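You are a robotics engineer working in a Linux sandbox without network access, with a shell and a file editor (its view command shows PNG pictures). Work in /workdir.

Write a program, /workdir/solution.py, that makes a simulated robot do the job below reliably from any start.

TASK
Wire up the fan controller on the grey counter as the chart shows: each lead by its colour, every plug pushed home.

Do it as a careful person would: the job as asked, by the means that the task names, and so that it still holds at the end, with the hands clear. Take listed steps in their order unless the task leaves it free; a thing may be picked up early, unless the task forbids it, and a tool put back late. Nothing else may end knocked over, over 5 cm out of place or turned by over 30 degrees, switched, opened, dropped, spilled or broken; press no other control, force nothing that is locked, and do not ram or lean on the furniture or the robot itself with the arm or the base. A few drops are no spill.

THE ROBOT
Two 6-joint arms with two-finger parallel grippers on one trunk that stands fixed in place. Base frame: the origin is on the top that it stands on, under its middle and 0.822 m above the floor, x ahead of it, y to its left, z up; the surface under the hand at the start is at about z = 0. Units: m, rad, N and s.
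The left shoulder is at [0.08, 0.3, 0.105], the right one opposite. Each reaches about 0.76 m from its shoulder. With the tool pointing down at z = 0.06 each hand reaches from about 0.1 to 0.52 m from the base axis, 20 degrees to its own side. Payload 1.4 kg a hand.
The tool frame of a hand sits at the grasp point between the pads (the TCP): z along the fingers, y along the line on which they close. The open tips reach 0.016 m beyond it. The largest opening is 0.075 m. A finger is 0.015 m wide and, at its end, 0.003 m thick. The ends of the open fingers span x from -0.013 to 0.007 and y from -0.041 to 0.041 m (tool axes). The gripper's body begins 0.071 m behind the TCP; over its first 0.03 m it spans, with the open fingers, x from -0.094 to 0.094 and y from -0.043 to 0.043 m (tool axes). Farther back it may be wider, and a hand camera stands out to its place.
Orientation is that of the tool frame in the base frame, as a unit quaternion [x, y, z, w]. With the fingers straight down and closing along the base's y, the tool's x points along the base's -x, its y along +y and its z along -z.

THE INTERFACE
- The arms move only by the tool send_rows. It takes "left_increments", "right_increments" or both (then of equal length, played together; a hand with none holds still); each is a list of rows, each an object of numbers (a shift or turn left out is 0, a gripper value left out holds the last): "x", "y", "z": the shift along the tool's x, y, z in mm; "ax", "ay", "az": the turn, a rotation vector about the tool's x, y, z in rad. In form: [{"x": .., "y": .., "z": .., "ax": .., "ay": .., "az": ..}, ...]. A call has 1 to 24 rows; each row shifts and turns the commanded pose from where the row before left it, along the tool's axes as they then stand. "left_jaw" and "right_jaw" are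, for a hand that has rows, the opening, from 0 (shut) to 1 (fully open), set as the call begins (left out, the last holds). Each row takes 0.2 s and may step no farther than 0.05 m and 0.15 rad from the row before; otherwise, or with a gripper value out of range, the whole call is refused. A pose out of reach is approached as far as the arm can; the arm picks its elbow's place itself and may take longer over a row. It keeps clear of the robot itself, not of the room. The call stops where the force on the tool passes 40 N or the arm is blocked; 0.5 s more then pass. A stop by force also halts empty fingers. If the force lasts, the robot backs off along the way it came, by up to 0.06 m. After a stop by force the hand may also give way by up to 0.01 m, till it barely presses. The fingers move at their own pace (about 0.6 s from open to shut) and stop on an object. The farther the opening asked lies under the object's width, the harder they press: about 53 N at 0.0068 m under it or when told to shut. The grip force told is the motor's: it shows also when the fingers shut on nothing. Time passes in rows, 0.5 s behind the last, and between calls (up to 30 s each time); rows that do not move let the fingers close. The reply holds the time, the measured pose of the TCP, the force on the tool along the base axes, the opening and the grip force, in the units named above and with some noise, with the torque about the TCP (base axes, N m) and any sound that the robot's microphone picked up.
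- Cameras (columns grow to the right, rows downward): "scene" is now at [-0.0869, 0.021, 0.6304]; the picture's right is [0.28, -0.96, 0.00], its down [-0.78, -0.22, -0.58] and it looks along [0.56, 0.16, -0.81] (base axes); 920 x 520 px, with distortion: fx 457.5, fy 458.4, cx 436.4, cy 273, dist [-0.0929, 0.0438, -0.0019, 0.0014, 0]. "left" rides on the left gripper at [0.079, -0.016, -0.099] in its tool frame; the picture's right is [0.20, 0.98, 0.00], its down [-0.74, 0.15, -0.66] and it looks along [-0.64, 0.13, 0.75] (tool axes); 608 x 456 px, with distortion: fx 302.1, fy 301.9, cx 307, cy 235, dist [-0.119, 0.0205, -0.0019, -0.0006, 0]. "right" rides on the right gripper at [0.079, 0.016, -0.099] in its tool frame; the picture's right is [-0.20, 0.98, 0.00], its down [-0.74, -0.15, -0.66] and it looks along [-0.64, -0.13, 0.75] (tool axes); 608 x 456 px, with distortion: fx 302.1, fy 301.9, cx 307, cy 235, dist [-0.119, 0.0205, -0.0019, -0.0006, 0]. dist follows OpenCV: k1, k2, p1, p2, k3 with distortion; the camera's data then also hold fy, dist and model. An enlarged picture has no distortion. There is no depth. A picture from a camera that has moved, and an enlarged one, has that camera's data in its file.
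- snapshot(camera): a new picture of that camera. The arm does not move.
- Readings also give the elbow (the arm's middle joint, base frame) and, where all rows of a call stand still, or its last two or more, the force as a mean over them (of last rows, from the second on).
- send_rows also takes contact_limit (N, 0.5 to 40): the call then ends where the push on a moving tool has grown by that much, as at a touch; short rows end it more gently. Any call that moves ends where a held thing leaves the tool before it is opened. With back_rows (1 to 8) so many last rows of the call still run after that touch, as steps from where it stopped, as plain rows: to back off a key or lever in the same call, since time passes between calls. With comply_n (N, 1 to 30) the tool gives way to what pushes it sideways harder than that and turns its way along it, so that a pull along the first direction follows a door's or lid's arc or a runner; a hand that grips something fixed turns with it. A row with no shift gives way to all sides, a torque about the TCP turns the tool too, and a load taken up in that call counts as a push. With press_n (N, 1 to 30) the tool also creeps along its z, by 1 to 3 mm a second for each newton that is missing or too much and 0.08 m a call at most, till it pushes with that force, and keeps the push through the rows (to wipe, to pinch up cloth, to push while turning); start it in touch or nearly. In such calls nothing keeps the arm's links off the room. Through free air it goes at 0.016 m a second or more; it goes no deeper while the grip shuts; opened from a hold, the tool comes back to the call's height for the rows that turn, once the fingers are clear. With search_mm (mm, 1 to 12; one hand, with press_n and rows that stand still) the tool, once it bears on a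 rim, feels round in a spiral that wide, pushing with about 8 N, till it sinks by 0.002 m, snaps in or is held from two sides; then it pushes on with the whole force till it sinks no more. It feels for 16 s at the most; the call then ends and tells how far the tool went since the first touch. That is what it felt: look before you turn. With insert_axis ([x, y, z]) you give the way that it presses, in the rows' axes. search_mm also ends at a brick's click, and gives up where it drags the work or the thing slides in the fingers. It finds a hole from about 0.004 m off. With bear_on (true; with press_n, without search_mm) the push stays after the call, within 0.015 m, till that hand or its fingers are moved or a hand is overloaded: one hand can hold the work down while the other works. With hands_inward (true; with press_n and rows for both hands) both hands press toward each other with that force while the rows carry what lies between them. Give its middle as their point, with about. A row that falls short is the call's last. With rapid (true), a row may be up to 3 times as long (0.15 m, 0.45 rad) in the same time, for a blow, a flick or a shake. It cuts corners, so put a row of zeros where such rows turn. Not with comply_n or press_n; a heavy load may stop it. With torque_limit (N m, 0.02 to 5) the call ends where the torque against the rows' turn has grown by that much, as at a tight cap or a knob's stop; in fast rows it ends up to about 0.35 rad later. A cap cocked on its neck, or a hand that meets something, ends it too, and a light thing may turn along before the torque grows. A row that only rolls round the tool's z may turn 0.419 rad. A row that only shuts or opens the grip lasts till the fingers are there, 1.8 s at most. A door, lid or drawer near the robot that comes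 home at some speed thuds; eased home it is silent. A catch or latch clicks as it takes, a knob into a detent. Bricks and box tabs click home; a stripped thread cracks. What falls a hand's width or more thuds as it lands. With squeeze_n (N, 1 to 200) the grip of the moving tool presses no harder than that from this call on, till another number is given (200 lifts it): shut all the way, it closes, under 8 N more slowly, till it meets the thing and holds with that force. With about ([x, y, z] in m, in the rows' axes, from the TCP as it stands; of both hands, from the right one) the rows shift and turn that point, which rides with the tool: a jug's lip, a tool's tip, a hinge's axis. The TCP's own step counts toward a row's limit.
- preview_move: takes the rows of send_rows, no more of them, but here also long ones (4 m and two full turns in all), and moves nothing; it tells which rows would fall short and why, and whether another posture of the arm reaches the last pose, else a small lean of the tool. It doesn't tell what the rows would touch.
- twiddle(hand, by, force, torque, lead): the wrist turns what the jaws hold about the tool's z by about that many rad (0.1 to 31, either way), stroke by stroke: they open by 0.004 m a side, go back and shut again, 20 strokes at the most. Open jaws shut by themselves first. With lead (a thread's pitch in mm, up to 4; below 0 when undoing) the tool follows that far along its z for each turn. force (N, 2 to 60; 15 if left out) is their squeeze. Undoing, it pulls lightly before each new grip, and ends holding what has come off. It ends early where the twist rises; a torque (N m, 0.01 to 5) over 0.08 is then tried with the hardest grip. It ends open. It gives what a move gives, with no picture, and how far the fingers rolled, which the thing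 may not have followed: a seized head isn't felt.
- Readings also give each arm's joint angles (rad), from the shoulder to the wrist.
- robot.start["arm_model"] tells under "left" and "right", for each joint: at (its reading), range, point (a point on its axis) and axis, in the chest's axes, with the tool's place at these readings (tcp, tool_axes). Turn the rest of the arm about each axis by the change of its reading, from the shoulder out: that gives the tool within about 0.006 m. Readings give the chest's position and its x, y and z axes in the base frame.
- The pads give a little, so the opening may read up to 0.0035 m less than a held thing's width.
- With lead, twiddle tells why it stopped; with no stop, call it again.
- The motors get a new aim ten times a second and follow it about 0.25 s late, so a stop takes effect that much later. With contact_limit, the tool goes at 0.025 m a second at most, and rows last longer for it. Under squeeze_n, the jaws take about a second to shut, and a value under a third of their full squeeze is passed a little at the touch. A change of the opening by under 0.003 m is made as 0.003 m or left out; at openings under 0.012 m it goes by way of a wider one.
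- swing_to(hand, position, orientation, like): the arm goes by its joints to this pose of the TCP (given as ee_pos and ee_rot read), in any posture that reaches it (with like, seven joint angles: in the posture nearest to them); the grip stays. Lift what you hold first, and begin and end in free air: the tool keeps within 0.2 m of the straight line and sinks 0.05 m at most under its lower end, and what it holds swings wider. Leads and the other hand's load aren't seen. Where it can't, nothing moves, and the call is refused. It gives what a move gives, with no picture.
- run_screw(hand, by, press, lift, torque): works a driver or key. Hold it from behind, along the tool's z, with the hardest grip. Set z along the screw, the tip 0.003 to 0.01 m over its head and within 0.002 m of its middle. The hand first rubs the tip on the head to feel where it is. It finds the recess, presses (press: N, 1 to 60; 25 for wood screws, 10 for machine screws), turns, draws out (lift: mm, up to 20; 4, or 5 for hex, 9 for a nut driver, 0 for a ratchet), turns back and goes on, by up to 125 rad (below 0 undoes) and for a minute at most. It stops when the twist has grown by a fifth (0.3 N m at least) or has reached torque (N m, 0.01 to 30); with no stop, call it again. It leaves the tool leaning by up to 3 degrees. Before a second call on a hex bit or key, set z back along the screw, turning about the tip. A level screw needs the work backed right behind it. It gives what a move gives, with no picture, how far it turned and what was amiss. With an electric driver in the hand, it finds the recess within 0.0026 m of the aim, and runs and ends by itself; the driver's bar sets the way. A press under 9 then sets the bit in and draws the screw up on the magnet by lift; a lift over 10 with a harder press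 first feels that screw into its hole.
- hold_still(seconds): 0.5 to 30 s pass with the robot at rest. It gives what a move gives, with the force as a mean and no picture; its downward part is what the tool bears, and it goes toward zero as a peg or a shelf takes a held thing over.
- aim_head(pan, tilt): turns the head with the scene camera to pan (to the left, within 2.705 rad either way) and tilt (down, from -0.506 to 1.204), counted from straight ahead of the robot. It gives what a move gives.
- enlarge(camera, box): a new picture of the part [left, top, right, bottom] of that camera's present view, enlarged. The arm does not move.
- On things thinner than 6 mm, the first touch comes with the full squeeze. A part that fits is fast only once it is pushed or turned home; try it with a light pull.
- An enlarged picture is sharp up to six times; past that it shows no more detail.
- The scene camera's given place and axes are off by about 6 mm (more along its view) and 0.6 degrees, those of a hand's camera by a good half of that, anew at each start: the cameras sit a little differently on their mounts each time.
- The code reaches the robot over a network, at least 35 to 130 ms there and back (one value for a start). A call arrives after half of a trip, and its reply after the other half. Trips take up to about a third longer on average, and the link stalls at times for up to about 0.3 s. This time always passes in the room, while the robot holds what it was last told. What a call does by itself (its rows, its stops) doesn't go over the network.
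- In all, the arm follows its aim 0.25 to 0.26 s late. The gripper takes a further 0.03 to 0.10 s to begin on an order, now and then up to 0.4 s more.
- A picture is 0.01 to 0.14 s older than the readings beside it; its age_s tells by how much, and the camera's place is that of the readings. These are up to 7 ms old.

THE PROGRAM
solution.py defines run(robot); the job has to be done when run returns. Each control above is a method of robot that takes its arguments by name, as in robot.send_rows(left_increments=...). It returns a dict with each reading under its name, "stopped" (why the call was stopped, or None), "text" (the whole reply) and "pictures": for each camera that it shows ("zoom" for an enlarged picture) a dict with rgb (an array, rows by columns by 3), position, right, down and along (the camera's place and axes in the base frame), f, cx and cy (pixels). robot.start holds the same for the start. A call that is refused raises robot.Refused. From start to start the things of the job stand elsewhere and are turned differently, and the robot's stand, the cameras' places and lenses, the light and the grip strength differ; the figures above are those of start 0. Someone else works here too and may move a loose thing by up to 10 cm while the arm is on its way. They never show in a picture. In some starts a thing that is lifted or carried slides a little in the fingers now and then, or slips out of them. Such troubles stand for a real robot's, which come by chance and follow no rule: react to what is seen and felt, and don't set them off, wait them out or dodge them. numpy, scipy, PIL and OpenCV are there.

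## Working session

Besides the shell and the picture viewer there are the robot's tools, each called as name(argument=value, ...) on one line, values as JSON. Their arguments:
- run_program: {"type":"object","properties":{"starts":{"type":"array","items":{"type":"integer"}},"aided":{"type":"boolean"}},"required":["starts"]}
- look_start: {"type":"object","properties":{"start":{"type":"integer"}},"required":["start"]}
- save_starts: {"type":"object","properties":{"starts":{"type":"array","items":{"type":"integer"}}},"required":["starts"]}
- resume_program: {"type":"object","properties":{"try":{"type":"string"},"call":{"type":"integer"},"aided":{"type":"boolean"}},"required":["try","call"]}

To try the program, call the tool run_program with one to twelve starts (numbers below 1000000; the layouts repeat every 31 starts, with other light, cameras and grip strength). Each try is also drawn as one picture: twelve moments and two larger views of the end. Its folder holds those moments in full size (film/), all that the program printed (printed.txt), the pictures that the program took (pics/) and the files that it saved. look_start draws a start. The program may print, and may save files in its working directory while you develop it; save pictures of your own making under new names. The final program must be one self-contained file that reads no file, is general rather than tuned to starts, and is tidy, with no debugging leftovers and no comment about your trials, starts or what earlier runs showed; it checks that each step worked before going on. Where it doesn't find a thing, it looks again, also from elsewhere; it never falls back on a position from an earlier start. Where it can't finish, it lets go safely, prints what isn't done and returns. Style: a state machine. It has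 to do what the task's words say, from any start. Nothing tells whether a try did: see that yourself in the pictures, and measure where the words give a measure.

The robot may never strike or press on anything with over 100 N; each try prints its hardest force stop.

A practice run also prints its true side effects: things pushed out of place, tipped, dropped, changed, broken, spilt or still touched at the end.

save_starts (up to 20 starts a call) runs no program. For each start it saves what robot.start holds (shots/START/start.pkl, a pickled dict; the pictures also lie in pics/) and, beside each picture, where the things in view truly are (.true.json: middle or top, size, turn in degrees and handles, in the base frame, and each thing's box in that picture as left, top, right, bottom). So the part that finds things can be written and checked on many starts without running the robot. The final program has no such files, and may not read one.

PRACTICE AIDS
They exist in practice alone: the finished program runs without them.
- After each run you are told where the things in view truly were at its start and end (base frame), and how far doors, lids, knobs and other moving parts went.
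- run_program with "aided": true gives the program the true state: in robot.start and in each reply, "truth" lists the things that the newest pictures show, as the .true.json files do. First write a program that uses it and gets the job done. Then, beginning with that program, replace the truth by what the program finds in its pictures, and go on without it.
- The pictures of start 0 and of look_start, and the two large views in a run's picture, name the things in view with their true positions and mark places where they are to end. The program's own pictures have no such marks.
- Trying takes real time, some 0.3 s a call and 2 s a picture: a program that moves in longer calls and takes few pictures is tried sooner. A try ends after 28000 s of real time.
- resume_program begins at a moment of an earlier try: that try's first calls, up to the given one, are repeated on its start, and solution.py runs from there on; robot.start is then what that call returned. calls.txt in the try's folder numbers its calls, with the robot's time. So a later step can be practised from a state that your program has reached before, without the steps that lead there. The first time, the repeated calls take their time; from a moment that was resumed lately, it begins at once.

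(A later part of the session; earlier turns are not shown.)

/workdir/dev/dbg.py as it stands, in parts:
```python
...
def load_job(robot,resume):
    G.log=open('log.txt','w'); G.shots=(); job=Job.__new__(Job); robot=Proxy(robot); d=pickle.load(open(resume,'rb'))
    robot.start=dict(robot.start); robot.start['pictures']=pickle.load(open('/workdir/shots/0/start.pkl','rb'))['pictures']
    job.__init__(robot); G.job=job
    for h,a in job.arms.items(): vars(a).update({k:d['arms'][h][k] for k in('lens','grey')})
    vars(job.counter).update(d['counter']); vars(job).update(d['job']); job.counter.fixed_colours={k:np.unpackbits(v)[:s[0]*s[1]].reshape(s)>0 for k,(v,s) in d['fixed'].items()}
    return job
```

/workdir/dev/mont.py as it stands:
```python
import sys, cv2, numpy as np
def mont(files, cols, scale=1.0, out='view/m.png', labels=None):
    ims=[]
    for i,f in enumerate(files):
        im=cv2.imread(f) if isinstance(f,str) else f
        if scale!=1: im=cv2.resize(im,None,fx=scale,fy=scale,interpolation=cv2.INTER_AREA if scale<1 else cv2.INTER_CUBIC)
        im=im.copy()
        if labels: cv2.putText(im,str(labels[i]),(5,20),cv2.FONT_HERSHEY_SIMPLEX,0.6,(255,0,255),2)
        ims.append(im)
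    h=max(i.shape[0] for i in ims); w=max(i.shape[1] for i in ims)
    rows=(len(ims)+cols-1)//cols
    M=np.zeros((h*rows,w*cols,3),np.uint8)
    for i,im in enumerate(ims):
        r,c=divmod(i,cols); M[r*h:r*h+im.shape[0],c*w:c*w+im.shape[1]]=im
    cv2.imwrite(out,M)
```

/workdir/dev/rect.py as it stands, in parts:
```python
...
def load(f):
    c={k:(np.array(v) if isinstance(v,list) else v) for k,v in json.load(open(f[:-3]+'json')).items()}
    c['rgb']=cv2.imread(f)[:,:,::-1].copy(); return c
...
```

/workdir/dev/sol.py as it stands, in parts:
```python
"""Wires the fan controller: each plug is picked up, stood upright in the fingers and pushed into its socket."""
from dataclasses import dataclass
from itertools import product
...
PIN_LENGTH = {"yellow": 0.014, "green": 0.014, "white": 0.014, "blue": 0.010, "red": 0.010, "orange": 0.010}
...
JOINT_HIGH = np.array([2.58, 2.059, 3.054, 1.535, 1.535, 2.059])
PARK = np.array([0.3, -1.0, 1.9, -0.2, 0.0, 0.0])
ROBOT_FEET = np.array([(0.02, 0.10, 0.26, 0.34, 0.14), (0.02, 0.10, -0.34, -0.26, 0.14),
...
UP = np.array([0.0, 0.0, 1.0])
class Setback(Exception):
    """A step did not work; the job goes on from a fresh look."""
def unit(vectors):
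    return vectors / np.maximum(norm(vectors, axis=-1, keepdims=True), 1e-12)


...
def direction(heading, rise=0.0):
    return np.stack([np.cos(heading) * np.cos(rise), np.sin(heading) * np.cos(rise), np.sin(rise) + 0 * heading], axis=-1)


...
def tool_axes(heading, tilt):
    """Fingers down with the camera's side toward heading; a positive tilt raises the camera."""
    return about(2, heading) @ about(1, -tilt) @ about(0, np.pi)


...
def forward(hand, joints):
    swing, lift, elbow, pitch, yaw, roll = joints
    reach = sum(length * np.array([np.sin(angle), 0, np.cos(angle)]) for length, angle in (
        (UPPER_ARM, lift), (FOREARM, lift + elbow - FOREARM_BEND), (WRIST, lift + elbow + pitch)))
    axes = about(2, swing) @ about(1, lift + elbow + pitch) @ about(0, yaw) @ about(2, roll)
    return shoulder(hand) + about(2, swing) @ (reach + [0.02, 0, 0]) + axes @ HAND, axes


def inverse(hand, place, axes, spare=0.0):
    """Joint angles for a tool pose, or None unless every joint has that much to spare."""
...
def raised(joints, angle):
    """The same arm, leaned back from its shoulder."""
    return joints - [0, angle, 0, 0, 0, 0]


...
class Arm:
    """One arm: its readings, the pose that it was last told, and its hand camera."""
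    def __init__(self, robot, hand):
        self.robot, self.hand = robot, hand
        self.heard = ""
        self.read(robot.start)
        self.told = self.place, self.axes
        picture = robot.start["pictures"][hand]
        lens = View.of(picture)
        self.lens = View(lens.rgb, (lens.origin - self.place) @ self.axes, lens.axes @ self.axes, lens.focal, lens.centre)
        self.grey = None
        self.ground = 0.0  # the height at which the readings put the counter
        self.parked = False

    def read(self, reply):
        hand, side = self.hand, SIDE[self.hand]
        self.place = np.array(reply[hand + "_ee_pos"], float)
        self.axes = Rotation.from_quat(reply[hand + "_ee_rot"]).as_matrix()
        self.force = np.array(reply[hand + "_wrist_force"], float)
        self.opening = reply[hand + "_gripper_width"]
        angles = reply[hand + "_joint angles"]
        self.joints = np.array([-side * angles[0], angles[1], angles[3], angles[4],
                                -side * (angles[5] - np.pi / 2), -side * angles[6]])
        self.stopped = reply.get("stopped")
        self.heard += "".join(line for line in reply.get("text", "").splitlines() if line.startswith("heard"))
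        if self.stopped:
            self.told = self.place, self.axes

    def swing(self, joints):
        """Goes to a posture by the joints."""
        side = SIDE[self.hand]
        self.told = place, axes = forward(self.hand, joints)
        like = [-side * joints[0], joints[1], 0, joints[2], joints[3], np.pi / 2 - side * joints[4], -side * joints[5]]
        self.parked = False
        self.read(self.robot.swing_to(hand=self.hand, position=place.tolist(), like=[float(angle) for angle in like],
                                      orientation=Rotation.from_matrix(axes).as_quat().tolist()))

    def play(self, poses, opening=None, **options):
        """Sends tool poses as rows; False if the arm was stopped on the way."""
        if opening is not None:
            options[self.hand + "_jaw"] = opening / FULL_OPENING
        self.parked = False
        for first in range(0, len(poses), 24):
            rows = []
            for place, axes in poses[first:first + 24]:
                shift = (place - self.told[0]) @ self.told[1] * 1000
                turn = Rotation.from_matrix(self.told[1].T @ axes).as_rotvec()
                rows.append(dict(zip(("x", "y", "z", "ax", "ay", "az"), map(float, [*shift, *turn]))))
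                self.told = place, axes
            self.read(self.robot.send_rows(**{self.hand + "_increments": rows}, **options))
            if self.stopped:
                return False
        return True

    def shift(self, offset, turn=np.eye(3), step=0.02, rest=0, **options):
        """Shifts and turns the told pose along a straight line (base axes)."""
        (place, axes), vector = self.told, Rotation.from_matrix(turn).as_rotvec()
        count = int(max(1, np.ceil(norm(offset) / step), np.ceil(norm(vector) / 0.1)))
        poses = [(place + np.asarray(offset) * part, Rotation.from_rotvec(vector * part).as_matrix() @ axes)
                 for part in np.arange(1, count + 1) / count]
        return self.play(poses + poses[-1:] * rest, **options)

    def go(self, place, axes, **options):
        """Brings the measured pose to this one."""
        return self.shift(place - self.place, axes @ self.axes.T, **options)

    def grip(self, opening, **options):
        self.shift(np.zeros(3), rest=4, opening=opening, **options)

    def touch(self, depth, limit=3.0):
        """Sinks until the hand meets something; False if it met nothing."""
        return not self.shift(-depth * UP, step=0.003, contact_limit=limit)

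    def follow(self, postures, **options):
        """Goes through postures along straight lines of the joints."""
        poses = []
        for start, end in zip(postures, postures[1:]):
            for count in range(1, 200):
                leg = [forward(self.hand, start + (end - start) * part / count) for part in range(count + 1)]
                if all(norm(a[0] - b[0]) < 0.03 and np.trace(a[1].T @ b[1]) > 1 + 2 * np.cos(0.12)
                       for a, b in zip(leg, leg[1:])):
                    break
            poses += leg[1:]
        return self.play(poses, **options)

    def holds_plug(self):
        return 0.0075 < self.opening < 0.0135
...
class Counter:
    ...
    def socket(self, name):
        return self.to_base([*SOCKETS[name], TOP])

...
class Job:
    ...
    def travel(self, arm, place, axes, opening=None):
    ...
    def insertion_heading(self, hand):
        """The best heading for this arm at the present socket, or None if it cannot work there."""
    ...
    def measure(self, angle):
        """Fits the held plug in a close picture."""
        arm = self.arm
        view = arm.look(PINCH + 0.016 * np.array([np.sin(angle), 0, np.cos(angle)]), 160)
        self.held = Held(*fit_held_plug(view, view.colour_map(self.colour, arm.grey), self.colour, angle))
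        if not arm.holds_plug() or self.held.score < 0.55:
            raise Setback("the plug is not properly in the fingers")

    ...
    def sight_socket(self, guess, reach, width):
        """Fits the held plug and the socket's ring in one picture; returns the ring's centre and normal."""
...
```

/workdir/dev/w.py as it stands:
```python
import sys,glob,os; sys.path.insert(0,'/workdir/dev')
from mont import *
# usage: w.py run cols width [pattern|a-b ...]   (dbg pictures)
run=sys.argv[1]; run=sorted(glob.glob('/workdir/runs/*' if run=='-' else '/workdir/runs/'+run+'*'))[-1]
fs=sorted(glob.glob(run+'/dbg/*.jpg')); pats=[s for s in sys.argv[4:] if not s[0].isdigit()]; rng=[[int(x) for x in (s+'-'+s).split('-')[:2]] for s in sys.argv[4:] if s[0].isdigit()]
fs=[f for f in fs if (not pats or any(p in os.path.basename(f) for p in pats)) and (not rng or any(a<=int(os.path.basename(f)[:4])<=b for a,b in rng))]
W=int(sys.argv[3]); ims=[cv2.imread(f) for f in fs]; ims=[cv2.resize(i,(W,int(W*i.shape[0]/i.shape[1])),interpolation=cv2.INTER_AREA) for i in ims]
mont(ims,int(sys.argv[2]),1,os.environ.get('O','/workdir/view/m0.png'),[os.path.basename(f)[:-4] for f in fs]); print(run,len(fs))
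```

```bash
cd /workdir; cat > /tmp/a.py <<'EOF'
import sys; sys.path.insert(0,'/workdir/dev')
import numpy as np, pickle
from sol import *
import matplotlib
EOF
python /tmp/a.py; cat > /tmp/a.py <<'EOF'
import sys; sys.path.insert(0,'/workdir/dev')
import numpy as np, pickle
from sol import *
np.set_printoptions(precision=1,suppress=True,linewidth=200)
D=pickle.load(open('/workdir/runs/019_start0/D.pkl','rb'))
q0=inverse('left',*D[0][1]); p0=D[0][1][0]
for i,(tag,told,p,R,q,F) in enumerate(D):
    if i>50 and i<72: continue
    qc=inverse('left',*told)
    print(tag[:2],((qc-q0)*1e3).round().astype(int),'lag',((qc-q)*1e3).round().astype(int),'p',(told[0]-p0)*1e3,(told[0]-p)*1e3)
EOF
python /tmp/a.py
```

```text
sw [0 0 0 0 0 0] lag [ -3  -5   6 -37 -17  -8] p [0. 0. 0.] [ 6.5 -2.7  2.3]
st [ 3  5 -4  0  1  3] lag [  2   0  -1 -11  -9  -6] p [1.5 0.  0. ] [ 2.9 -0.4  1.1]
st [ 6  9 -9  0  2  5] lag [  1   1  -1 -11  -8  -3] p [3. 0. 0.] [ 2.9 -0.4  0.8]
st [  9  14 -14  -1   4   8] lag [  1   2  -1 -11  -7  -1] p [4.5 0.  0. ] [ 2.9 -0.   0.7]
st [ 11  19 -18  -1   5  10] lag [  1   5  -2 -12  -5   1] p [6. 0. 0.] [ 3.3 -0.9  0.4]
st [ 14  24 -23  -1   6  13] lag [  0   1  -3 -10  -4   3] p [7.5 0.  0. ] [ 2.7 -0.8  1.7]
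st [ 17  28 -27  -1   7  15] lag [  2   3  -4 -10  -3   6] p [9. 0. 0.] [ 3.1 -0.7  1.4]
st [ 14  24 -23  -1   6  13] lag [ -1  -2   1 -10  -4   3] p [7.5 0.  0. ] [ 1.7 -0.6  1.3]
st [ 11  19 -18  -1   5  10] lag [ -3  -6   5 -10  -5   1] p [6. 0. 0.] [ 1.  -0.2  1.1]
st [  9  14 -14  -1   4   8] lag [-2 -5  4 -9 -7 -1] p [4.5 0.  0. ] [ 0.9 -0.2  1.1]
st [ 6  9 -9  0  2  5] lag [-2 -4  4 -9 -8 -3] p [3. 0. 0.] [ 0.8 -0.3  0.9]
st [ 3  5 -4  0  1  3] lag [-2 -4  5 -9 -9 -6] p [1.5 0.  0. ] [1.  0.2 0.5]
st [0 0 0 0 0 0] lag [-1 -7 10 -9 -8 -8] p [0. 0. 0.] [0.4 0.8 0.1]
st [-3 -5  4  0 -1 -3] lag [-1 -4  3 -8 -9 -7] p [-1.5  0.   0. ] [1.4 0.4 1. ]
st [-6 -9  9  1 -3 -5] lag [ 0 -6  5 -8 -9 -8] p [-3.  0.  0.] [0.6 0.5 0.8]
st [ -9 -14  13   1  -4  -8] lag [ -3  -5   5  -8 -10  -9] p [-4.5  0.   0. ] [ 0.3 -0.   0.4]
st [-12 -19  18   1  -5 -11] lag [-1 -6  7 -7 -8 -6] p [-6.  0.  0.] [0.6 0.9 0. ]
st [-15 -23  22   2  -6 -13] lag [ 1 -4  4 -7 -8 -6] p [-7.5  0.   0. ] [1.1 0.9 0.5]
st [-18 -28  26   2  -8 -16] lag [-2 -5  6 -7 -9 -6] p [-9.  0.  0.] [0.6 0.6 0.1]
st [-15 -23  22   2  -6 -13] lag [ 1  0  1 -7 -8 -4] p [-7.5  0.   0. ] [1.8 0.4 0.3]
st [-12 -19  18   1  -5 -11] lag [ 1  5 -3 -7 -6 -1] p [-6.  0.  0.] [ 2.5 -0.3  0.4]
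st [ -9 -14  13   1  -4  -8] lag [ 2  3 -4 -8 -5  0] p [-4.5  0.   0. ] [ 2.8 -0.   0.6]
st [-6 -9  9  1 -3 -5] lag [ 0  3  0 -8 -4  2] p [-3.  0.  0.] [ 2.  -0.2  0. ]
st [-3 -5  4  0 -1 -3] lag [ 1  5 -4 -8 -2  5] p [-1.5  0.   0. ] [ 2.9 -0.4  0.7]
st [0 0 0 0 0 0] lag [ 2  0  1 -9 -1  8] p [0. 0. 0.] [ 2.1 -0.   0.4]
st [ 4 -3  3  0  2  4] lag [-1 -1  4 -9 -1  8] p [0.  1.5 0. ] [ 1.  -0.6  0.5]
st [ 9 -6  6  0  4  8] lag [ 1 -3  2 -9  0  8] p [0. 3. 0.] [1.6 0.1 1.3]
st [13 -9  9  0  6 12] lag [ 1 -4  3 -9  2  7] p [0.  4.5 0. ] [ 0.8 -0.4  1.1]
st [ 17 -13  12   0   7  16] lag [ 0 -3  2 -8  4  7] p [0. 6. 0.] [ 0.9 -0.9  1.3]
st [ 22 -16  15   0   9  19] lag [ 2 -5  4 -8  6  8] p [0.  7.5 0. ] [ 0.6 -0.3  0.7]
st [ 26 -19  18   1  11  23] lag [ 2 -4  6 -8  8  8] p [0. 9. 0.] [ 0.2 -0.6  0.3]
st [ 22 -16  15   0   9  19] lag [-1 -1  1 -8  6  3] p [0.  7.5 0. ] [ 0.7 -1.6  0.4]
st [ 17 -13  12   0   7  16] lag [-2  2 -1 -8  4  0] p [0. 6. 0.] [ 0.8 -2.3  0.6]
st [13 -9  9  0  6 12] lag [-1  1  1 -9  2 -4] p [0.  4.5 0. ] [ 0.8 -1.8  0.3]
st [ 9 -6  6  0  4  8] lag [-2  3 -2 -9  0 -8] p [0. 3. 0.] [ 1.3 -2.3  0.5]
st [ 4 -3  3  0  2  4] lag [-1  2  0 -9 -1 -8] p [0.  1.5 0. ] [ 1.4 -1.5  0.3]
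st [0 0 0 0 0 0] lag [-3  0  1 -9 -1 -9] p [0. 0. 0.] [ 0.9 -1.8  0.6]
st [-4  3 -3  0 -2 -4] lag [ -2   2  -1  -9  -3 -10] p [ 0.  -1.5  0. ] [ 1.4 -1.8  0.1]
st [-8  6 -6  0 -4 -8] lag [-2  3 -1 -9 -5 -7] p [ 0. -3.  0.] [ 1.8 -1.   0.1]
st [-13  10  -9   0  -6 -11] lag [-2  5 -4 -9 -7 -9] p [ 0.  -4.5  0. ] [ 2.1 -1.4  0.4]
st [-17  13 -12   0  -7 -15] lag [-1  2 -3 -9 -9 -8] p [ 0. -6.  0.] [ 2.5 -0.8  0.7]
st [-21  16 -16   0  -9 -19] lag [-1  1  1 -9 -9 -7] p [ 0.  -7.5  0. ] [ 1.7 -0.2  0.3]
st [-25  20 -19   0 -11 -23] lag [ 0  2  1 -9 -9 -6] p [ 0. -9.  0.] [ 2.1  0.1 -0.1]
st [-21  16 -16   0  -9 -19] lag [-1 -1  4 -9 -7 -2] p [ 0.  -7.5  0. ] [ 1.2  0.1 -0.2]
st [-17  13 -12   0  -7 -15] lag [ 1 -3  7 -9 -6 -1] p [ 0. -6.  0.] [ 0.8  0.8 -0.2]
st [-13  10  -9   0  -6 -11] lag [ 3 -4  5 -9 -4  3] p [ 0.  -4.5  0. ] [1.4 1.2 0.4]
st [-8  6 -6  0 -4 -8] lag [ 2 -4  6 -9 -2  7] p [ 0. -3.  0.] [ 0.6  1.1 -0.2]
st [-4  3 -3  0 -2 -4] lag [ 2 -7  7 -9 -2  9] p [ 0.  -1.5  0. ] [0.4 1.  0.2]
st [0 0 0 0 0 0] lag [ 0 -5  6 -9  0  8] p [0. 0. 0.] [0.6 0.1 0.8]
st [ 0  1 -7  6  0  0] lag [-1 -4  3 -3  0  6] p [0.  0.  1.5] [-0.4  0.1  1. ]
st [  0   1 -13  12   0   0] lag [ 0 -3  1  3  0  6] p [0. 0. 3.] [-1.5  0.9  0.8]
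st [0 0 0 0 0 0] lag [-1 -2 -4  7  0  6] p [0. 0. 0.] [-0.8  0.5  1.8]
ra [ -4  -2  -4   1 -10  -6] lag [-1 -2 -5  6 -8 -1] p [ 0.4 -0.4  1.9] [-0.1  1.2  2. ]
re [ -4  -2  -4   1 -10  -6] lag [-1 -2 -3  6 -8  1] p [ 0.4 -0.4  1.9] [-0.4  1.6  1.4]
ra [ 17 -14  20 -31   9   8] lag [  0   1  -2 -13   8   8] p [ 4.3  2.4 -0.2] [ 2.2 -2.4  1.6]
ra [  5 -47  70 -60  10  -1] lag [  2  -2   4 -17   9  -2] p [-2.7  1.8 -3.9] [ 2.1 -2.4  1.2]
ra [  3 -47  70 -57 -13   3] lag [  0   4  -2  -6 -12   1] p [-1.5  4.9 -4.3] [2.9 0.4 1. ]
ra [ 13 -52  87 -83  -3   5] lag [  5  -2   4 -19  -1   4] p [ 1.3  5.2 -6.5] [3.5 0.1 0.7]
ra [  2 -54  89 -75 -16  -7] lag [  0  -2   2  -7 -10  -5] p [-1.8  4.6 -7. ] [1.5 0.8 0.5]
re [  2 -54  89 -75 -16  -7] lag [ 0 -2  2 -7 -9 -3] p [-1.8  4.6 -7. ] [1.6 0.7 0.6]
ra [-24 -60  86 -68 -64 -36] lag [ -1   4  -4   1 -15 -11] p [-3.7  4.2 -4.7] [1.6 1.  0.7]
ra [ -3 -37  57 -45 -54 -51] lag [  0   9  -8  14   2 -12] p [ 0.3  6.5 -3.9] [-1.3 -0.1 -0.4]
ra [ 26 -36  55 -54 -31 -41] lag [ 2  2 -2 -2 10  4] p [ 5.7 10.5 -2.8] [ 0.1 -0.9  0.5]
ra [ 13 -59  74 -59 -49 -35] lag [ 1 -2 -2 -7 -8  7] p [ 1.8 11.7 -1.5] [2.4 0.7 1.7]
ra [  6 -54  48 -38 -43 -42] lag [-2  3 -9 13 -4  0] p [0.5 8.1 3.7] [-1.3  0.4  1.3]
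re [  6 -54  48 -38 -43 -42] lag [-1  3 -7 13 -4  0] p [0.5 8.1 3.7] [-1.5  0.7  0.8]
ra [ 42 -62  53 -52  -5 -33] lag [ 6 -1 -1 -1 17  7] p [ 5.3 12.1  5.6] [-0.2 -1.2  1.4]
ra [ 47 -63  38 -55   0 -47] lag [ 2 -4 -2 -4  9 -7] p [ 8.3 10.3 11.1] [ 0.5 -1.2  2.3]
ra [ 72 -82  56 -64  26 -14] lag [  3  -7   7 -12  13  12] p [ 8.4 16.3 11.6] [ 0.4 -1.   1. ]
ra [ 52 -97  62 -54 -16 -41] lag [ -2   2  -3  -3 -15 -10] p [ 4.6 18.2 13.4] [1.8 0.6 0.7]
ra [  70 -112   80  -60   -6  -45] lag [ 4 -3  3 -9  1 -5] p [ 3.8 22.9 12.1] [1.2 0.2 0.5]
re [  70 -112   80  -60   -6  -45] lag [ 2 -1  0 -9  1 -5] p [ 3.8 22.9 12.1] [ 1.6 -0.2  1.5]
ra [  76 -112   98  -81    9  -64] lag [  3  -2   7 -18   9 -12] p [ 4.2 21.1  8.1] [ 1.3 -2.4  0.3]
ra [  70 -124  103  -94   10  -83] lag [  6  -3   1 -14  10  -5] p [ 3.7 17.9 10.7] [ 1.8 -1.5  1.9]
ra [  59 -149  131  -96    1  -94] lag [ -3  -5   5 -11   0 -13] p [-3.  19.1  8.9] [-0.1 -1.5  0.7]
ra [  51 -121   85  -61  -15 -114] lag [  0   7  -9  19 -11 -13] p [-0.9 16.8 13.2] [-1.2  2.1 -0.2]
ra [  76 -129   96  -77   19  -92] lag [ 3 -5  7 -5 14  9] p [ 1.4 19.3 13.4] [-1.3 -0.4 -0.2]
re [  76 -129   96  -77   19  -92] lag [ 1 -5  5 -5  9  5] p [ 1.4 19.3 13.4] [-1.2 -0.3 -0.1]
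ra [  74 -164  139 -106   21 -100] lag [  0  -4   1 -14  10  -2] p [-2.8 20.1 11.7] [ 1.6 -2.5  1.9]
ra [  83 -145  114  -74   14 -105] lag [ 1  3 -2 13  4 -6] p [-1.8 24.1 11.7] [-2.6  0.6 -0.8]
ra [  79 -168  125  -54    6 -112] lag [ -3  -5   6  10  -2 -10] p [-8.9 27.7 12.7] [-3.6  1.4 -1.1]
ra [  71 -176  158  -90  -10 -130] lag [ -2  -2   4 -17 -13  -8] p [-7.9 26.7  7. ] [ 3.2 -0.1  1.1]
ra [  79 -183  176 -105   11 -108] lag [  3  -3   5 -13   8  12] p [-8.8 26.9  4.4] [ 1.4 -0.7  0.6]
re [  79 -183  176 -105   11 -108] lag [  1  -3   3 -10   8   7] p [-8.8 26.9  4.4] [ 1.  -0.9  0.9]
ra [ 104 -191  200 -133   57 -102] lag [  3   0   0 -13  18  12] p [-7.9 26.6  0.9] [ 1.5 -2.7  1.5]
ra [ 104 -190  178 -109   70  -84] lag [ 3 -2 -1 11 13 10] p [-9.4 25.9  6.3] [-2.7  0.7  0.2]
ra [ 125 -166  142  -84   83  -74] lag [ 1  3 -4 15 10  6] p [-4.5 28.6  9.5] [-2.9  0.4 -0.7]
ra [ 110 -178  174 -123   54  -69] lag [  0  -6   6 -18  -8  11] p [-2.7 28.2  5.1] [3.5 1.  1.6]Traceback (most recent call last):
  File "/tmp/a.py", line 4, in <module>
    import matplotlib
ModuleNotFoundError: No module named 'matplotlib'
```

```bash
cd /workdir; cat > solution.py <<'EOF'
import sys; sys.path.insert(0,'/workdir/dev')
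import numpy as np, pickle
from sol import *
np.set_printoptions(precision=1,suppress=True,linewidth=200)
def run(robot):
    a=Arm(robot,'left'); a.grip(0.01)
    def lagc(tag):
        L=[]
        for s in (1,-1):
            q=inverse('left',*a.told); a.play([forward('left',q+s*np.array([12,15,-15,30,30,30])*1e-3*k/3) for k in (1,2,3,3,3,3,3)])
            L.append(inverse('left',*a.told)-a.joints)
        print(tag,'centre',(L[0]+L[1])*500,'half',(L[0]-L[1])*500)
    for x,y,h,t in ((0.17,0.12,2.2,-0.45),(0.16,0.16,-2.6,0.55)):
        a.swing(inverse('left',np.array([x,y,0.15]),tool_axes(h,t))); lagc('swing')
        a.shift(-0.11*UP)
        for k in range(2):
            before=a.told
            r=robot.send_rows(left_increments=[dict(zip('xyz',map(float,(-3*UP)@a.told[1])))]*14,contact_limit=3); a.read(r)
            print([l for l in r['text'].split('\n') if 'stopped' in l], a.place*1e3, a.force)
            print('turn told->meas',Rotation.from_matrix(before[1].T@a.axes).as_rotvec()*1e3)
            a.shift(0.03*UP); lagc('after touch')
        a.shift(0.08*UP)
EOF
```

```text
(no output)
```

run_program(starts=[0])

```text
start 0: the program crashed; ended at 26 s after 14 calls; force stops 0; side effects: none; picture: runs/020_start0/film.png
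truly, at the start (base frame, m): yellow lead middle [0.345, 0.491, 0.002]; yellow plug middle [0.366, 0.359, 0.006], turned -162.0 degrees; yellow plug middle [0.408, 0.373, 0.006], turned 18.0 degrees; green lead middle [0.235, -0.189, 0.002]; green plug middle [0.204, -0.059, 0.006], turned -176.0 degrees; green plug middle [0.248, -0.056, 0.006], turned 4.0 degrees; white lead middle [0.417, -0.247, 0.002]; white plug middle [0.403, -0.115, 0.006], turned 176.0 degrees; white plug middle [0.447, -0.118, 0.006], turned -4.0 degrees; blue lead middle [0.207, 0.465, 0.002]; blue plug middle [0.186, 0.335, 0.006], turned -180.0 degrees; blue plug middle [0.23, 0.336, 0.006], turned -180.0 degrees; red lead middle [0.262, 0.169, 0.002]; red plug middle [0.234, 0.041, 0.006], turned 178.0 degrees; red plug middle [0.278, 0.039, 0.006], turned 143.0 degrees; orange lead middle [0.355, -0.226, 0.002]
truly, at the end (base frame, m): yellow lead middle [0.345, 0.491, 0.002]; yellow plug middle [0.366, 0.359, 0.006], turned -162.0 degrees; yellow plug middle [0.408, 0.373, 0.006], turned 18.0 degrees; green lead middle [0.235, -0.189, 0.002]; green plug middle [0.204, -0.059, 0.006], turned -176.0 degrees; green plug middle [0.248, -0.056, 0.006], turned 4.0 degrees; white lead middle [0.417, -0.247, 0.002]; white plug middle [0.403, -0.115, 0.006], turned 176.0 degrees; white plug middle [0.447, -0.118, 0.006], turned -4.0 degrees; blue lead middle [0.207, 0.465, 0.002]; blue plug middle [0.186, 0.335, 0.006], turned -180.0 degrees; blue plug middle [0.23, 0.336, 0.006], turned -180.0 degrees; red lead middle [0.262, 0.169, 0.002]; red plug middle [0.234, 0.041, 0.006], turned 178.0 degrees; red plug middle [0.278, 0.039, 0.006], turned 143.0 degrees; orange lead middle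 [0.355, -0.226, 0.002]
swing centre [-2.5 -0.5  0.4 -1.5 -3.7 -3.4] half [ 3.5  3.  -3.  10.  13.5 10.5]
["stopped in row 9 (left hand): the force on the tool changed by as much as was asked; the commanded pose now lies on the row's line, as far along as the tool got"] [166.9 121.3  21. ] [-1.1  1.   2.9]
turn told->meas [ 7.6 10.1  3.2]
after touch centre [-1.6 -4.5  4.  -5.5 -0.5 -2.8] half [ 2.5  2.  -2.   7.  12.   7. ]
["stopped in row 13 (left hand): the force on the tool changed by as much as was asked; the commanded pose now lies on the row's line, as far along as the tool got"] [164.3 123.4  21.1] [-0.7 -0.7  6.3]
turn told->meas [ 9.8 16.1  6. ]
after touch centre [ 1.3  0.7 -2.8 11.7 11.5  7.4] half [ 3.   5.  -4.   8.5 13.   9.5]
Traceback (most recent call last):
  File "solution.py", line 14, in run
    a.swing(inverse('left',np.array([x,y,0.15]),tool_axes(h,t))); lagc('swing')
    ~~~~~~~^^^^^^^^^^^^^^^^^^^^^^^^^^^^^^^^^^^^^^^^^^^^^^^^^^^^^
  File "/workdir/dev/sol.py", line 530, in swing
    self.told = place, axes = forward(self.hand, joints)
                              ~~~~~~~^^^^^^^^^^^^^^^^^^^
  File "/workdir/dev/sol.py", line 117, in forward
    swing, lift, elbow, pitch, yaw, roll = joints
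    ^^^^^^^^^^^^^^^^^^^^^^^^^^^^^^^^^^^^
TypeError: cannot unpack non-iterable NoneType object
```

```bash
cd /workdir
python - <<'EOF'
import re
p='dev/parts/30_arm.py'; s=open(p).read()
s=s.replace('''        self.told = self.place, self.axes
        picture =''','''        self.told, self.aimed, self.slack = (self.place, self.axes), self.joints, np.zeros(6)
        picture =''')
s=s.replace('''        if self.stopped:
            self.told = self.place, self.axes

''','''
    def tell(self, place, axes):
        """Notes a commanded pose, and where it leaves each joint within its play."""
        joints = inverse(self.hand, place, axes, -0.3)
        if joints is not None:
            self.slack, self.aimed = np.clip(self.slack + joints - self.aimed, -JOINT_PLAY, JOINT_PLAY), joints
        self.told = place, axes

''')
s=s.replace('''        self.told = place, axes = forward(self.hand, joints)
''','''        place, axes = forward(self.hand, joints)
''')
s=s.replace('''orientation=Rotation.from_matrix(axes).as_quat().tolist()))
''','''orientation=Rotation.from_matrix(axes).as_quat().tolist()))
        self.tell(*((self.place, self.axes) if self.stopped else (place, axes)))
''')
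old=s[s.index("        for first in range(0, len(poses), 24):"):s.index("    def shift(")]
new='''        for first in range(0, len(poses), 24):
            path = [self.told] + poses[first:first + 24]
            rows = [dict(zip(("x", "y", "z", "ax", "ay", "az"), map(float, [
                *(end[0] - start[0]) @ start[1] * 1000, *Rotation.from_matrix(start[1].T @ end[1]).as_rotvec()])))
                    for start, end in zip(path, path[1:])]
            reply = self.robot.send_rows(**{self.hand + "_increments": rows}, **options)
            self.read(reply)
            if self.stopped:
                row = re.search(r"stopped in row (\\d+)", reply["text"])
                path = path[:max(int(row[1]), 1) + 1] if row else path
                line = unit(path[-1][0] - path[-2][0])
                path[-1] = path[-1][0] + line * (line @ (self.place - path[-1][0])), path[-1][1]
            for pose in path[1:]:
                self.tell(*pose)
            if self.stopped:
                return False
        return True

    def settle(self, change, **options):
        """Turns the joints by just this much, taking up their play."""
        slack = np.where(abs(change) > 0.0007, np.sign(change) * JOINT_PLAY, self.slack)
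        start = inverse(self.hand, *self.told, -0.3)
        return self.follow([start, start + change + slack - self.slack], step=0.008, rest=2, **options)

    def correct(self, point, offset, turn=None, **options):
        """Moves a point of the tool (base frame) precisely by offset, and turns the tool about it if asked."""
        place, axes = forward(self.hand, self.joints)
        lever = point - self.place
        if turn is not None:
            goal = inverse(self.hand, place + offset + lever - turn @ lever, turn @ axes)
            if goal is None:
                raise Setback("the place is out of reach")
            return self.settle(goal - self.joints, **options)
        change, lever = np.zeros(6), lever @ axes

        def spot(joints):
            place, axes = forward(self.hand, joints)
            return place + axes @ lever

        for _ in range(3):
            here = spot(self.joints + change)
            slopes = [(spot(self.joints + change + 1e-4 * joint) - here) / 1e-4 for joint in np.eye(6)[:3]]
            change[:3] += np.linalg.solve(np.transpose(slopes), spot(self.joints) + offset - here)
        return self.settle(change, **options)

'''
s=s.replace(old,new)
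s=s.replace('def follow(self, postures, **options):','def follow(self, postures, step=0.03, rest=0, **options):').replace('norm(a[0] - b[0]) < 0.03 and','norm(a[0] - b[0]) < step and').replace('''        return self.play(poses, **options)

    def holds''','''        return self.play(poses + poses[-1:] * rest, **options)

    def holds''')
open(p,'w').write(s)
p='dev/parts/00_head.py'; s=open(p).read()
s=s.replace('from dataclasses','import re\nfrom dataclasses').replace('PARK = np','JOINT_PLAY = np.array([0.0018, 0.0032, 0.0036, 0.008, 0.008, 0.007])\nPARK = np')
open(p,'w').write(s)
EOF
cat dev/build.sh; sh dev/build.sh
cat > solution.py <<'EOF'
import sys; sys.path.insert(0,'/workdir/dev')
import dbg
from dbg import *
import sol
def run(robot):
    j=dbg.load_job(robot,'/workdir/runs/017_start0/st/18.pkl'); j.colour='blue'; j.socket='controller FAN'; j.other_end='blower FAN'
    a=j.arm=j.arms['left']; a.swing(raised(a.joints,0.15)); j.measure(1.0)
    ring=j.counter.socket(j.socket); h=j.insertion_heading('left'); axes=tool_axes(h,-np.radians(30))
    tip=j.held.front+PIN_LENGTH[j.colour]*j.held.axis
    j.travel(a,ring+0.035*UP-axes@tip,axes); a.shift(-0.015*UP,rest=2)
    for reach,width,height in ((0.022,300,0.007),(0.006,170,0.004),(0.004,170,0.004)):
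        ring,up=j.sight_socket(ring,reach,width)
        a.correct(j.tip(),ring+height*up-j.tip())
    ring,up=j.sight_socket(ring,0.004,170)
    a.correct(j.tip(),ring-0.002*up-j.tip())
    ring,up=j.sight_socket(ring,0.004,170)
    a.shift(-0.003*UP,rest=2)
    ring,up=j.sight_socket(ring,0.004,170)
    a.grip(0,squeeze_n=3)
    ring,up=j.sight_socket(ring,0.004,170)
    for k in range(5):
        a.shift(0.004*sol.direction(h),rest=2)
        ring,up=j.sight_socket(ring,0.004,170)
EOF
```

```text
#!/bin/bash
cd /workdir; cat dev/parts/*.py > dev/sol.py
```

resume_program(try="017_start0", call=36)

```text
start 0: the program ran to its end; ended at 56 s after 27 calls; force stops 0; side effects: blue lead b is still touched; blue lead is still touched; picture: runs/021_start0/film.png
truly, at the start (base frame, m): yellow lead middle [0.345, 0.491, 0.002]; yellow plug middle [0.366, 0.359, 0.006], turned -162.0 degrees; yellow plug middle [0.408, 0.373, 0.006], turned 18.0 degrees; green lead middle [0.235, -0.189, 0.002]; green plug middle [0.204, -0.059, 0.006], turned -176.0 degrees; green plug middle [0.248, -0.056, 0.006], turned 4.0 degrees; white lead middle [0.417, -0.247, 0.002]; white plug middle [0.403, -0.115, 0.006], turned 176.0 degrees; white plug middle [0.447, -0.118, 0.006], turned -4.0 degrees; blue lead middle [0.207, 0.465, 0.002]; blue plug middle [0.186, 0.335, 0.006], turned -180.0 degrees; blue plug middle [0.23, 0.336, 0.006], turned -180.0 degrees; red lead middle [0.262, 0.169, 0.002]; red plug middle [0.234, 0.041, 0.006], turned 178.0 degrees; red plug middle [0.278, 0.039, 0.006], turned 143.0 degrees; orange lead middle [0.355, -0.226, 0.002]
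truly, at the end (base frame, m): yellow lead middle [0.345, 0.491, 0.002]; yellow plug middle [0.366, 0.359, 0.006], turned -162.0 degrees; yellow plug middle [0.408, 0.373, 0.006], turned 18.0 degrees; green lead middle [0.235, -0.189, 0.002]; green plug middle [0.204, -0.059, 0.006], turned -176.0 degrees; green plug middle [0.248, -0.056, 0.006], turned 4.0 degrees; white lead middle [0.417, -0.247, 0.002]; white plug middle [0.403, -0.115, 0.006], turned 176.0 degrees; white plug middle [0.447, -0.118, 0.006], turned -4.0 degrees; blue lead middle [0.357, 0.201, 0.054]; blue plug middle [0.202, 0.315, 0.006], turned -118.0 degrees; blue plug middle [0.343, 0.073, 0.062], turned 141.0 degrees; red lead middle [0.262, 0.169, 0.002]; red plug middle [0.234, 0.041, 0.006], turned 178.0 degrees; red plug middle [0.278, 0.039, 0.006], turned 143.0 degrees; orange lead middle [0.355, -0.226, 0.002]
```

```bash
cd /workdir; cat $(ls -d runs/* | tail -1)/log.txt | cut -c1-190; python dev/w.py - 4 400 held
```

```text
   1    32      . swing l 0  p [237.7 352.1  90.4] F [-0.3  0.5 -0.6] w 10.7 
   2    32   held 1.10 [18.  -3.5  0.1] [56.9 -0.6 -9.6]
   3    37      . send_ l 24  p [341.5  87.6 111.4] F [-0.5  1.   1. ] w 10.7 
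   4    38      . send_ l 3  p [342.7  87.5  97. ] F [-0.7  0.9  0.3] w 10.7 
   5    38   held 1.00 [18.  -2.6 -0. ] [57.  -0.8 -8.3]
   5    38   ring 0.92 at [333.9  75.5  43.4] -guess [ -6.8 -14.5   3.4] -tip [ -3.4 -15.2 -17.5] n [0.9 3.8] plug [ 22.  -14.9]
   6    40      . send_ l 5  p [340.   71.8  87.6] F [-1.6  0.4 -0.1] w 10.7 
   7    40   held 1.04 [18.  -2.7  0. ] [57.5 -0.8 -8.7]
   7    40   ring 0.92 at [332.7  74.1  42.7] -guess [-1.2 -1.4 -0.8] -tip [-1.4 -1.7 -9.1] n [1.2 3.7] plug [ 22.6 -16.8]
   8    42      . send_ l 3  p [341.   69.1  82.8] F [-1.4  0.3 -0.5] w 10.7 
   9    42   held 1.04 [18.  -2.7  0. ] [57.6 -0.8 -8.8]
   9    42   ring 0.87 at [332.9  74.1  42.4] -guess [ 0.1 -0.  -0.3] -tip [-1.8  0.6 -4.7] n [1.3 3.6] plug [ 23.2 -17.4]
  10    43      . send_ l 3  p [337.7  71.   80.5] F [ 1.4 -0.9  0.2] w 10.7 
  11    43   held 1.05 [18.  -2.7 -0. ] [57.8 -0.7 -9. ]
  11    43   ring 0.83 at [332.8  74.6  43. ] -guess [-0.1  0.5  0.7] -tip [ 1.6 -1.1 -1.8] n [1.3 3.6] plug [ 23.5 -17.8]
  12    45      . send_ l 3  p [339.7  69.9  77.3] F [-1.7  1.7 -0.4] w 10.7 
  13    45   held 1.06 [18.  -2.6  0. ] [58.  -0.6 -9. ]
  13    45   ring 0.83 at [333.1  74.7  42.3] -guess [ 0.3  0.1 -0.8] -tip [ 0.1 -0.2  0.5] n [1.3 3.6] plug [ 23.7 -18.3]
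  14    46      . send_ l 3  p [339.5  70.   76. ] F [-0.7  1.5  5.9] w 10.7 
  15    46   held 1.07 [18.  -2.7  0. ] [58.1 -0.5 -9. ]
  15    46   ring 0.82 at [332.8  74.9  41.9] -guess [-0.3  0.3 -0.4] -tip [ 0.1 -0.1  1.4] n [1.4 3.5] plug [ 23.9 -18.5]
  16    48      . send_ l 5 {'squeeze_n': 3, 'left_jaw': 0.0} p [340.2  69.6  75.7] F [-1.4  0.4  2.4] w 11.5 
  17    48   held 1.05 [17.9 -1.6 -0.1] [60.1 -0.4 -9. ]
  17    48   ring 0.82 at [332.8  75.   42.1] -guess [0.1 0.1 0.2] -tip [ 0.8 -0.6  0.8] n [1.5 3.6] plug [ 25.1 -19.5]
  18    50      . send_ l 3  p [340.6  69.8  75.8] F [ 0.6 -1.   1.4] w 11.5 
  19    50   held 1.04 [17.9 -1.5 -0.1] [61.8 -0.3 -9.2]
  19    50   ring 0.82 at [333.2  75.3  42.4] -guess [0.4 0.3 0.3] -tip [ 1.1 -0.8  0.6] n [1.2 3.8] plug [ 25.7 -20.2]
  20    51      . send_ l 3  p [339.9  69.9  76. ] F [ 1.4 -1.8  1.9] w 11.5 
  21    51   held 1.04 [17.9 -1.8 -0.1] [61.2 -0.2 -9.2]
  21    51   ring 0.82 at [332.7  75.3  42.6] -guess [-0.5 -0.   0.3] -tip [ 0.4 -0.4  1.1] n [1.4 3.5] plug [ 24.7 -19.6]
  22    53      . send_ l 3  p [337.9  70.7  76.9] F [ 1.2 -0.6  0.1] w 11.8 
  23    53   held 1.06 [17.3 -1.9 -0.1] [59.4 -0.2 -9.7]
  23    53   ring 0.82 at [332.4  75.   42.5] -guess [-0.3 -0.3 -0.1] -tip [ 0.9 -0.7  0.2] n [1.4 3.5] plug [ 22.9 -18.5]
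  24    55      . send_ l 3  p [335.6  72.5  77.5] F [ 1.7 -1.1  1.8] w 11.8 
  25    55   held 1.03 [16.4 -1.8 -0.2] [53.6 -0.2 -7.6]
  25    55   ring 0.82 at [332.8  74.6  42.4] -guess [ 0.4 -0.4 -0.1] -tip [ 1.4 -1.  -0.3] n [1.3 3.7] plug [ 19.  -15.2]
  26    56      . send_ l 3  p [333.7  74.3  77.8] F [ 2.3 -1.9  1.3] w 11.8 
  27    56   held 1.03 [16.4 -3.1 -0. ] [49.1 -0.2 -7.3]
  27    56   ring 0.82 at [332.5  75.   42.4] -guess [-0.3  0.5 -0. ] -tip [ 0.2 -0.3  0.5] n [1.4 3.5] plug [ 15.4 -12.4]
/workdir/runs/021_start0 13
```

View /workdir/view/m0.png

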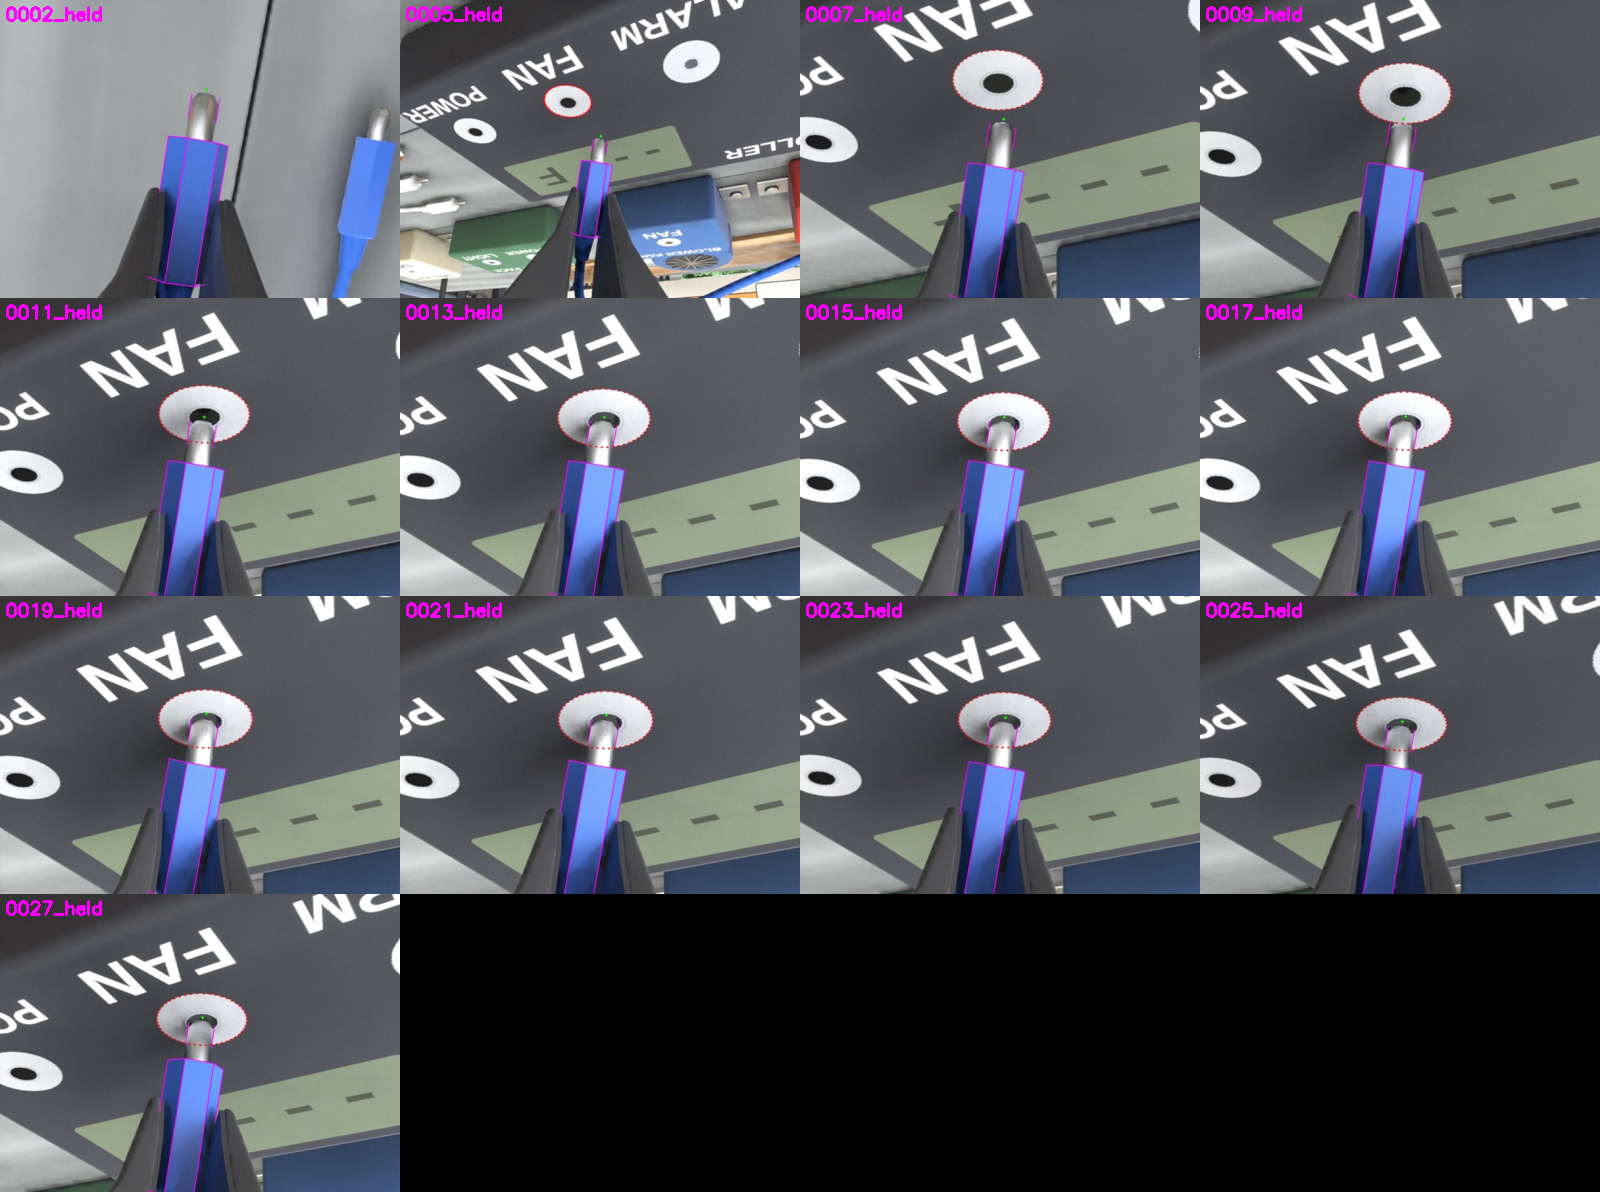

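```bash
cd /workdir; cat > solution.py <<'EOF'
import sys; sys.path.insert(0,'/workdir/dev')
import numpy as np, pickle
from sol import *
np.set_printoptions(precision=1,suppress=True,linewidth=200)
def run(robot):
    rng=np.random.default_rng(0); D=[]
    for hand,p,h in (('left',[0.33,0.10,0.16],2.5),('left',[0.5,0.3,0.16],3.1)):
        a=Arm(robot,hand) if not D else a
        a.swing(inverse(hand,np.array(p),tool_axes(h,-0.5))); a.shift(-0.02*UP,rest=2)
        f=a.settle
        def settle(change,**k):
            q,s,lag=a.joints,a.slack,a.aimed-a.joints; r=Arm.settle(a,change,**k); D.append((change,s,lag,a.joints-q,a.aimed-a.joints))
        a.settle=settle; E=[]
        for i in range(20):
            d=rng.normal(size=3)*0.002; p0=a.place; a.correct(a.place,d); E.append(a.place-p0-d)
        print('rms',np.sqrt((np.array(E)**2).mean(0))*1e3,np.abs(E).max(0)*1e3)
    pickle.dump(D,open('D.pkl','wb'))
EOF
```

```text
(no output)
```

run_program(starts=[0,5])

```text
start 0: the program ran to its end; ended at 51 s after 44 calls; force stops 0; side effects: none; picture: runs/022_start0/film.png
truly, at the start (base frame, m): yellow lead middle [0.345, 0.491, 0.002]; yellow plug middle [0.366, 0.359, 0.006], turned -162.0 degrees; yellow plug middle [0.408, 0.373, 0.006], turned 18.0 degrees; green lead middle [0.235, -0.189, 0.002]; green plug middle [0.204, -0.059, 0.006], turned -176.0 degrees; green plug middle [0.248, -0.056, 0.006], turned 4.0 degrees; white lead middle [0.417, -0.247, 0.002]; white plug middle [0.403, -0.115, 0.006], turned 176.0 degrees; white plug middle [0.447, -0.118, 0.006], turned -4.0 degrees; blue lead middle [0.207, 0.465, 0.002]; blue plug middle [0.186, 0.335, 0.006], turned -180.0 degrees; blue plug middle [0.23,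 0.336, 0.006], turned -180.0 degrees; red lead middle [0.262, 0.169, 0.002]; red plug middle [0.234, 0.041, 0.006], turned 178.0 degrees; red plug middle [0.278, 0.039, 0.006], turned 143.0 degrees; orange lead middle [0.355, -0.226, 0.002]
truly, at the end (base frame, m): yellow lead middle [0.345, 0.491, 0.002]; yellow plug middle [0.366, 0.359, 0.006], turned -162.0 degrees; yellow plug middle [0.408, 0.373, 0.006], turned 18.0 degrees; green lead middle [0.235, -0.189, 0.002]; green plug middle [0.204, -0.059, 0.006], turned -176.0 degrees; green plug middle [0.248, -0.056, 0.006], turned 4.0 degrees; white lead middle [0.417, -0.247, 0.002]; white plug middle [0.403, -0.115, 0.006], turned 176.0 degrees; white plug middle [0.447, -0.118, 0.006], turned -4.0 degrees; blue lead middle [0.207, 0.465, 0.002]; blue plug middle [0.186, 0.335, 0.006], turned -180.0 degrees; blue plug middle [0.23, 0.336, 0.006], turned -180.0 degrees; red lead middle [0.262, 0.169, 0.002]; red plug middle [0.234, 0.041, 0.006], turned 178.0 degrees; red plug middle [0.278, 0.039, 0.006], turned 143.0 degrees; orange lead middle [0.355, -0.226, 0.002]
rms [1.  0.8 1.1] [2.1 1.9 2.4]
rms [0.8 1.1 1.4] [2.5 1.8 3.2]

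start 5: the program ran to its end; ended at 53 s after 44 calls; force stops 0; side effects: none; picture: runs/022_start5/film.png
truly, at the start (base frame, m): yellow lead middle [0.479, 0.461, 0.002]; yellow plug middle [0.384, 0.367, 0.006], turned 144.0 degrees; yellow plug middle [0.42, 0.341, 0.006], turned -36.0 degrees; green lead middle [0.178, -0.184, 0.002]; green plug middle [0.222, -0.058, 0.006], turned 150.0 degrees; green plug middle [0.261, -0.079, 0.006], turned -31.0 degrees; white lead middle [0.453, -0.2, 0.002]; white plug middle [0.412, -0.076, 0.006], turned -166.0 degrees; white plug middle [0.454, -0.065, 0.006], turned 15.0 degrees; blue lead middle [0.233, 0.431, 0.002]; blue plug middle [0.262, 0.303, 0.006], turned -158.0 degrees; blue plug middle [0.302, 0.32, 0.006], turned -158.0 degrees; red lead middle [0.193, 0.287, 0.002]; red plug middle [0.211, 0.157, 0.006], turned -163.0 degrees; red plug middle [0.253, 0.17, 0.006], turned 162.0 degrees; orange lead middle [0.294, -0.098, 0.004]
truly, at the end (base frame, m): yellow lead middle [0.479, 0.461, 0.002]; yellow plug middle [0.384, 0.367, 0.006], turned 144.0 degrees; yellow plug middle [0.42, 0.341, 0.006], turned -36.0 degrees; green lead middle [0.178, -0.184, 0.002]; green plug middle [0.222, -0.058, 0.006], turned 150.0 degrees; green plug middle [0.261, -0.079, 0.006], turned -31.0 degrees; white lead middle [0.453, -0.2, 0.002]; white plug middle [0.412, -0.076, 0.006], turned -166.0 degrees; white plug middle [0.454, -0.065, 0.006], turned 15.0 degrees; blue lead middle [0.233, 0.431, 0.002]; blue plug middle [0.262, 0.303, 0.006], turned -158.0 degrees; blue plug middle [0.302, 0.32, 0.006], turned -158.0 degrees; red lead middle [0.193, 0.287, 0.002]; red plug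 middle [0.211, 0.157, 0.006], turned -163.0 degrees; red plug middle [0.253, 0.17, 0.006], turned 162.0 degrees; orange lead middle [0.294, -0.098, 0.004]
rms [1.2 0.8 1. ] [2. 2. 2.]
rms [1.3 1.  1.5] [2.9 1.7 2.9]
```

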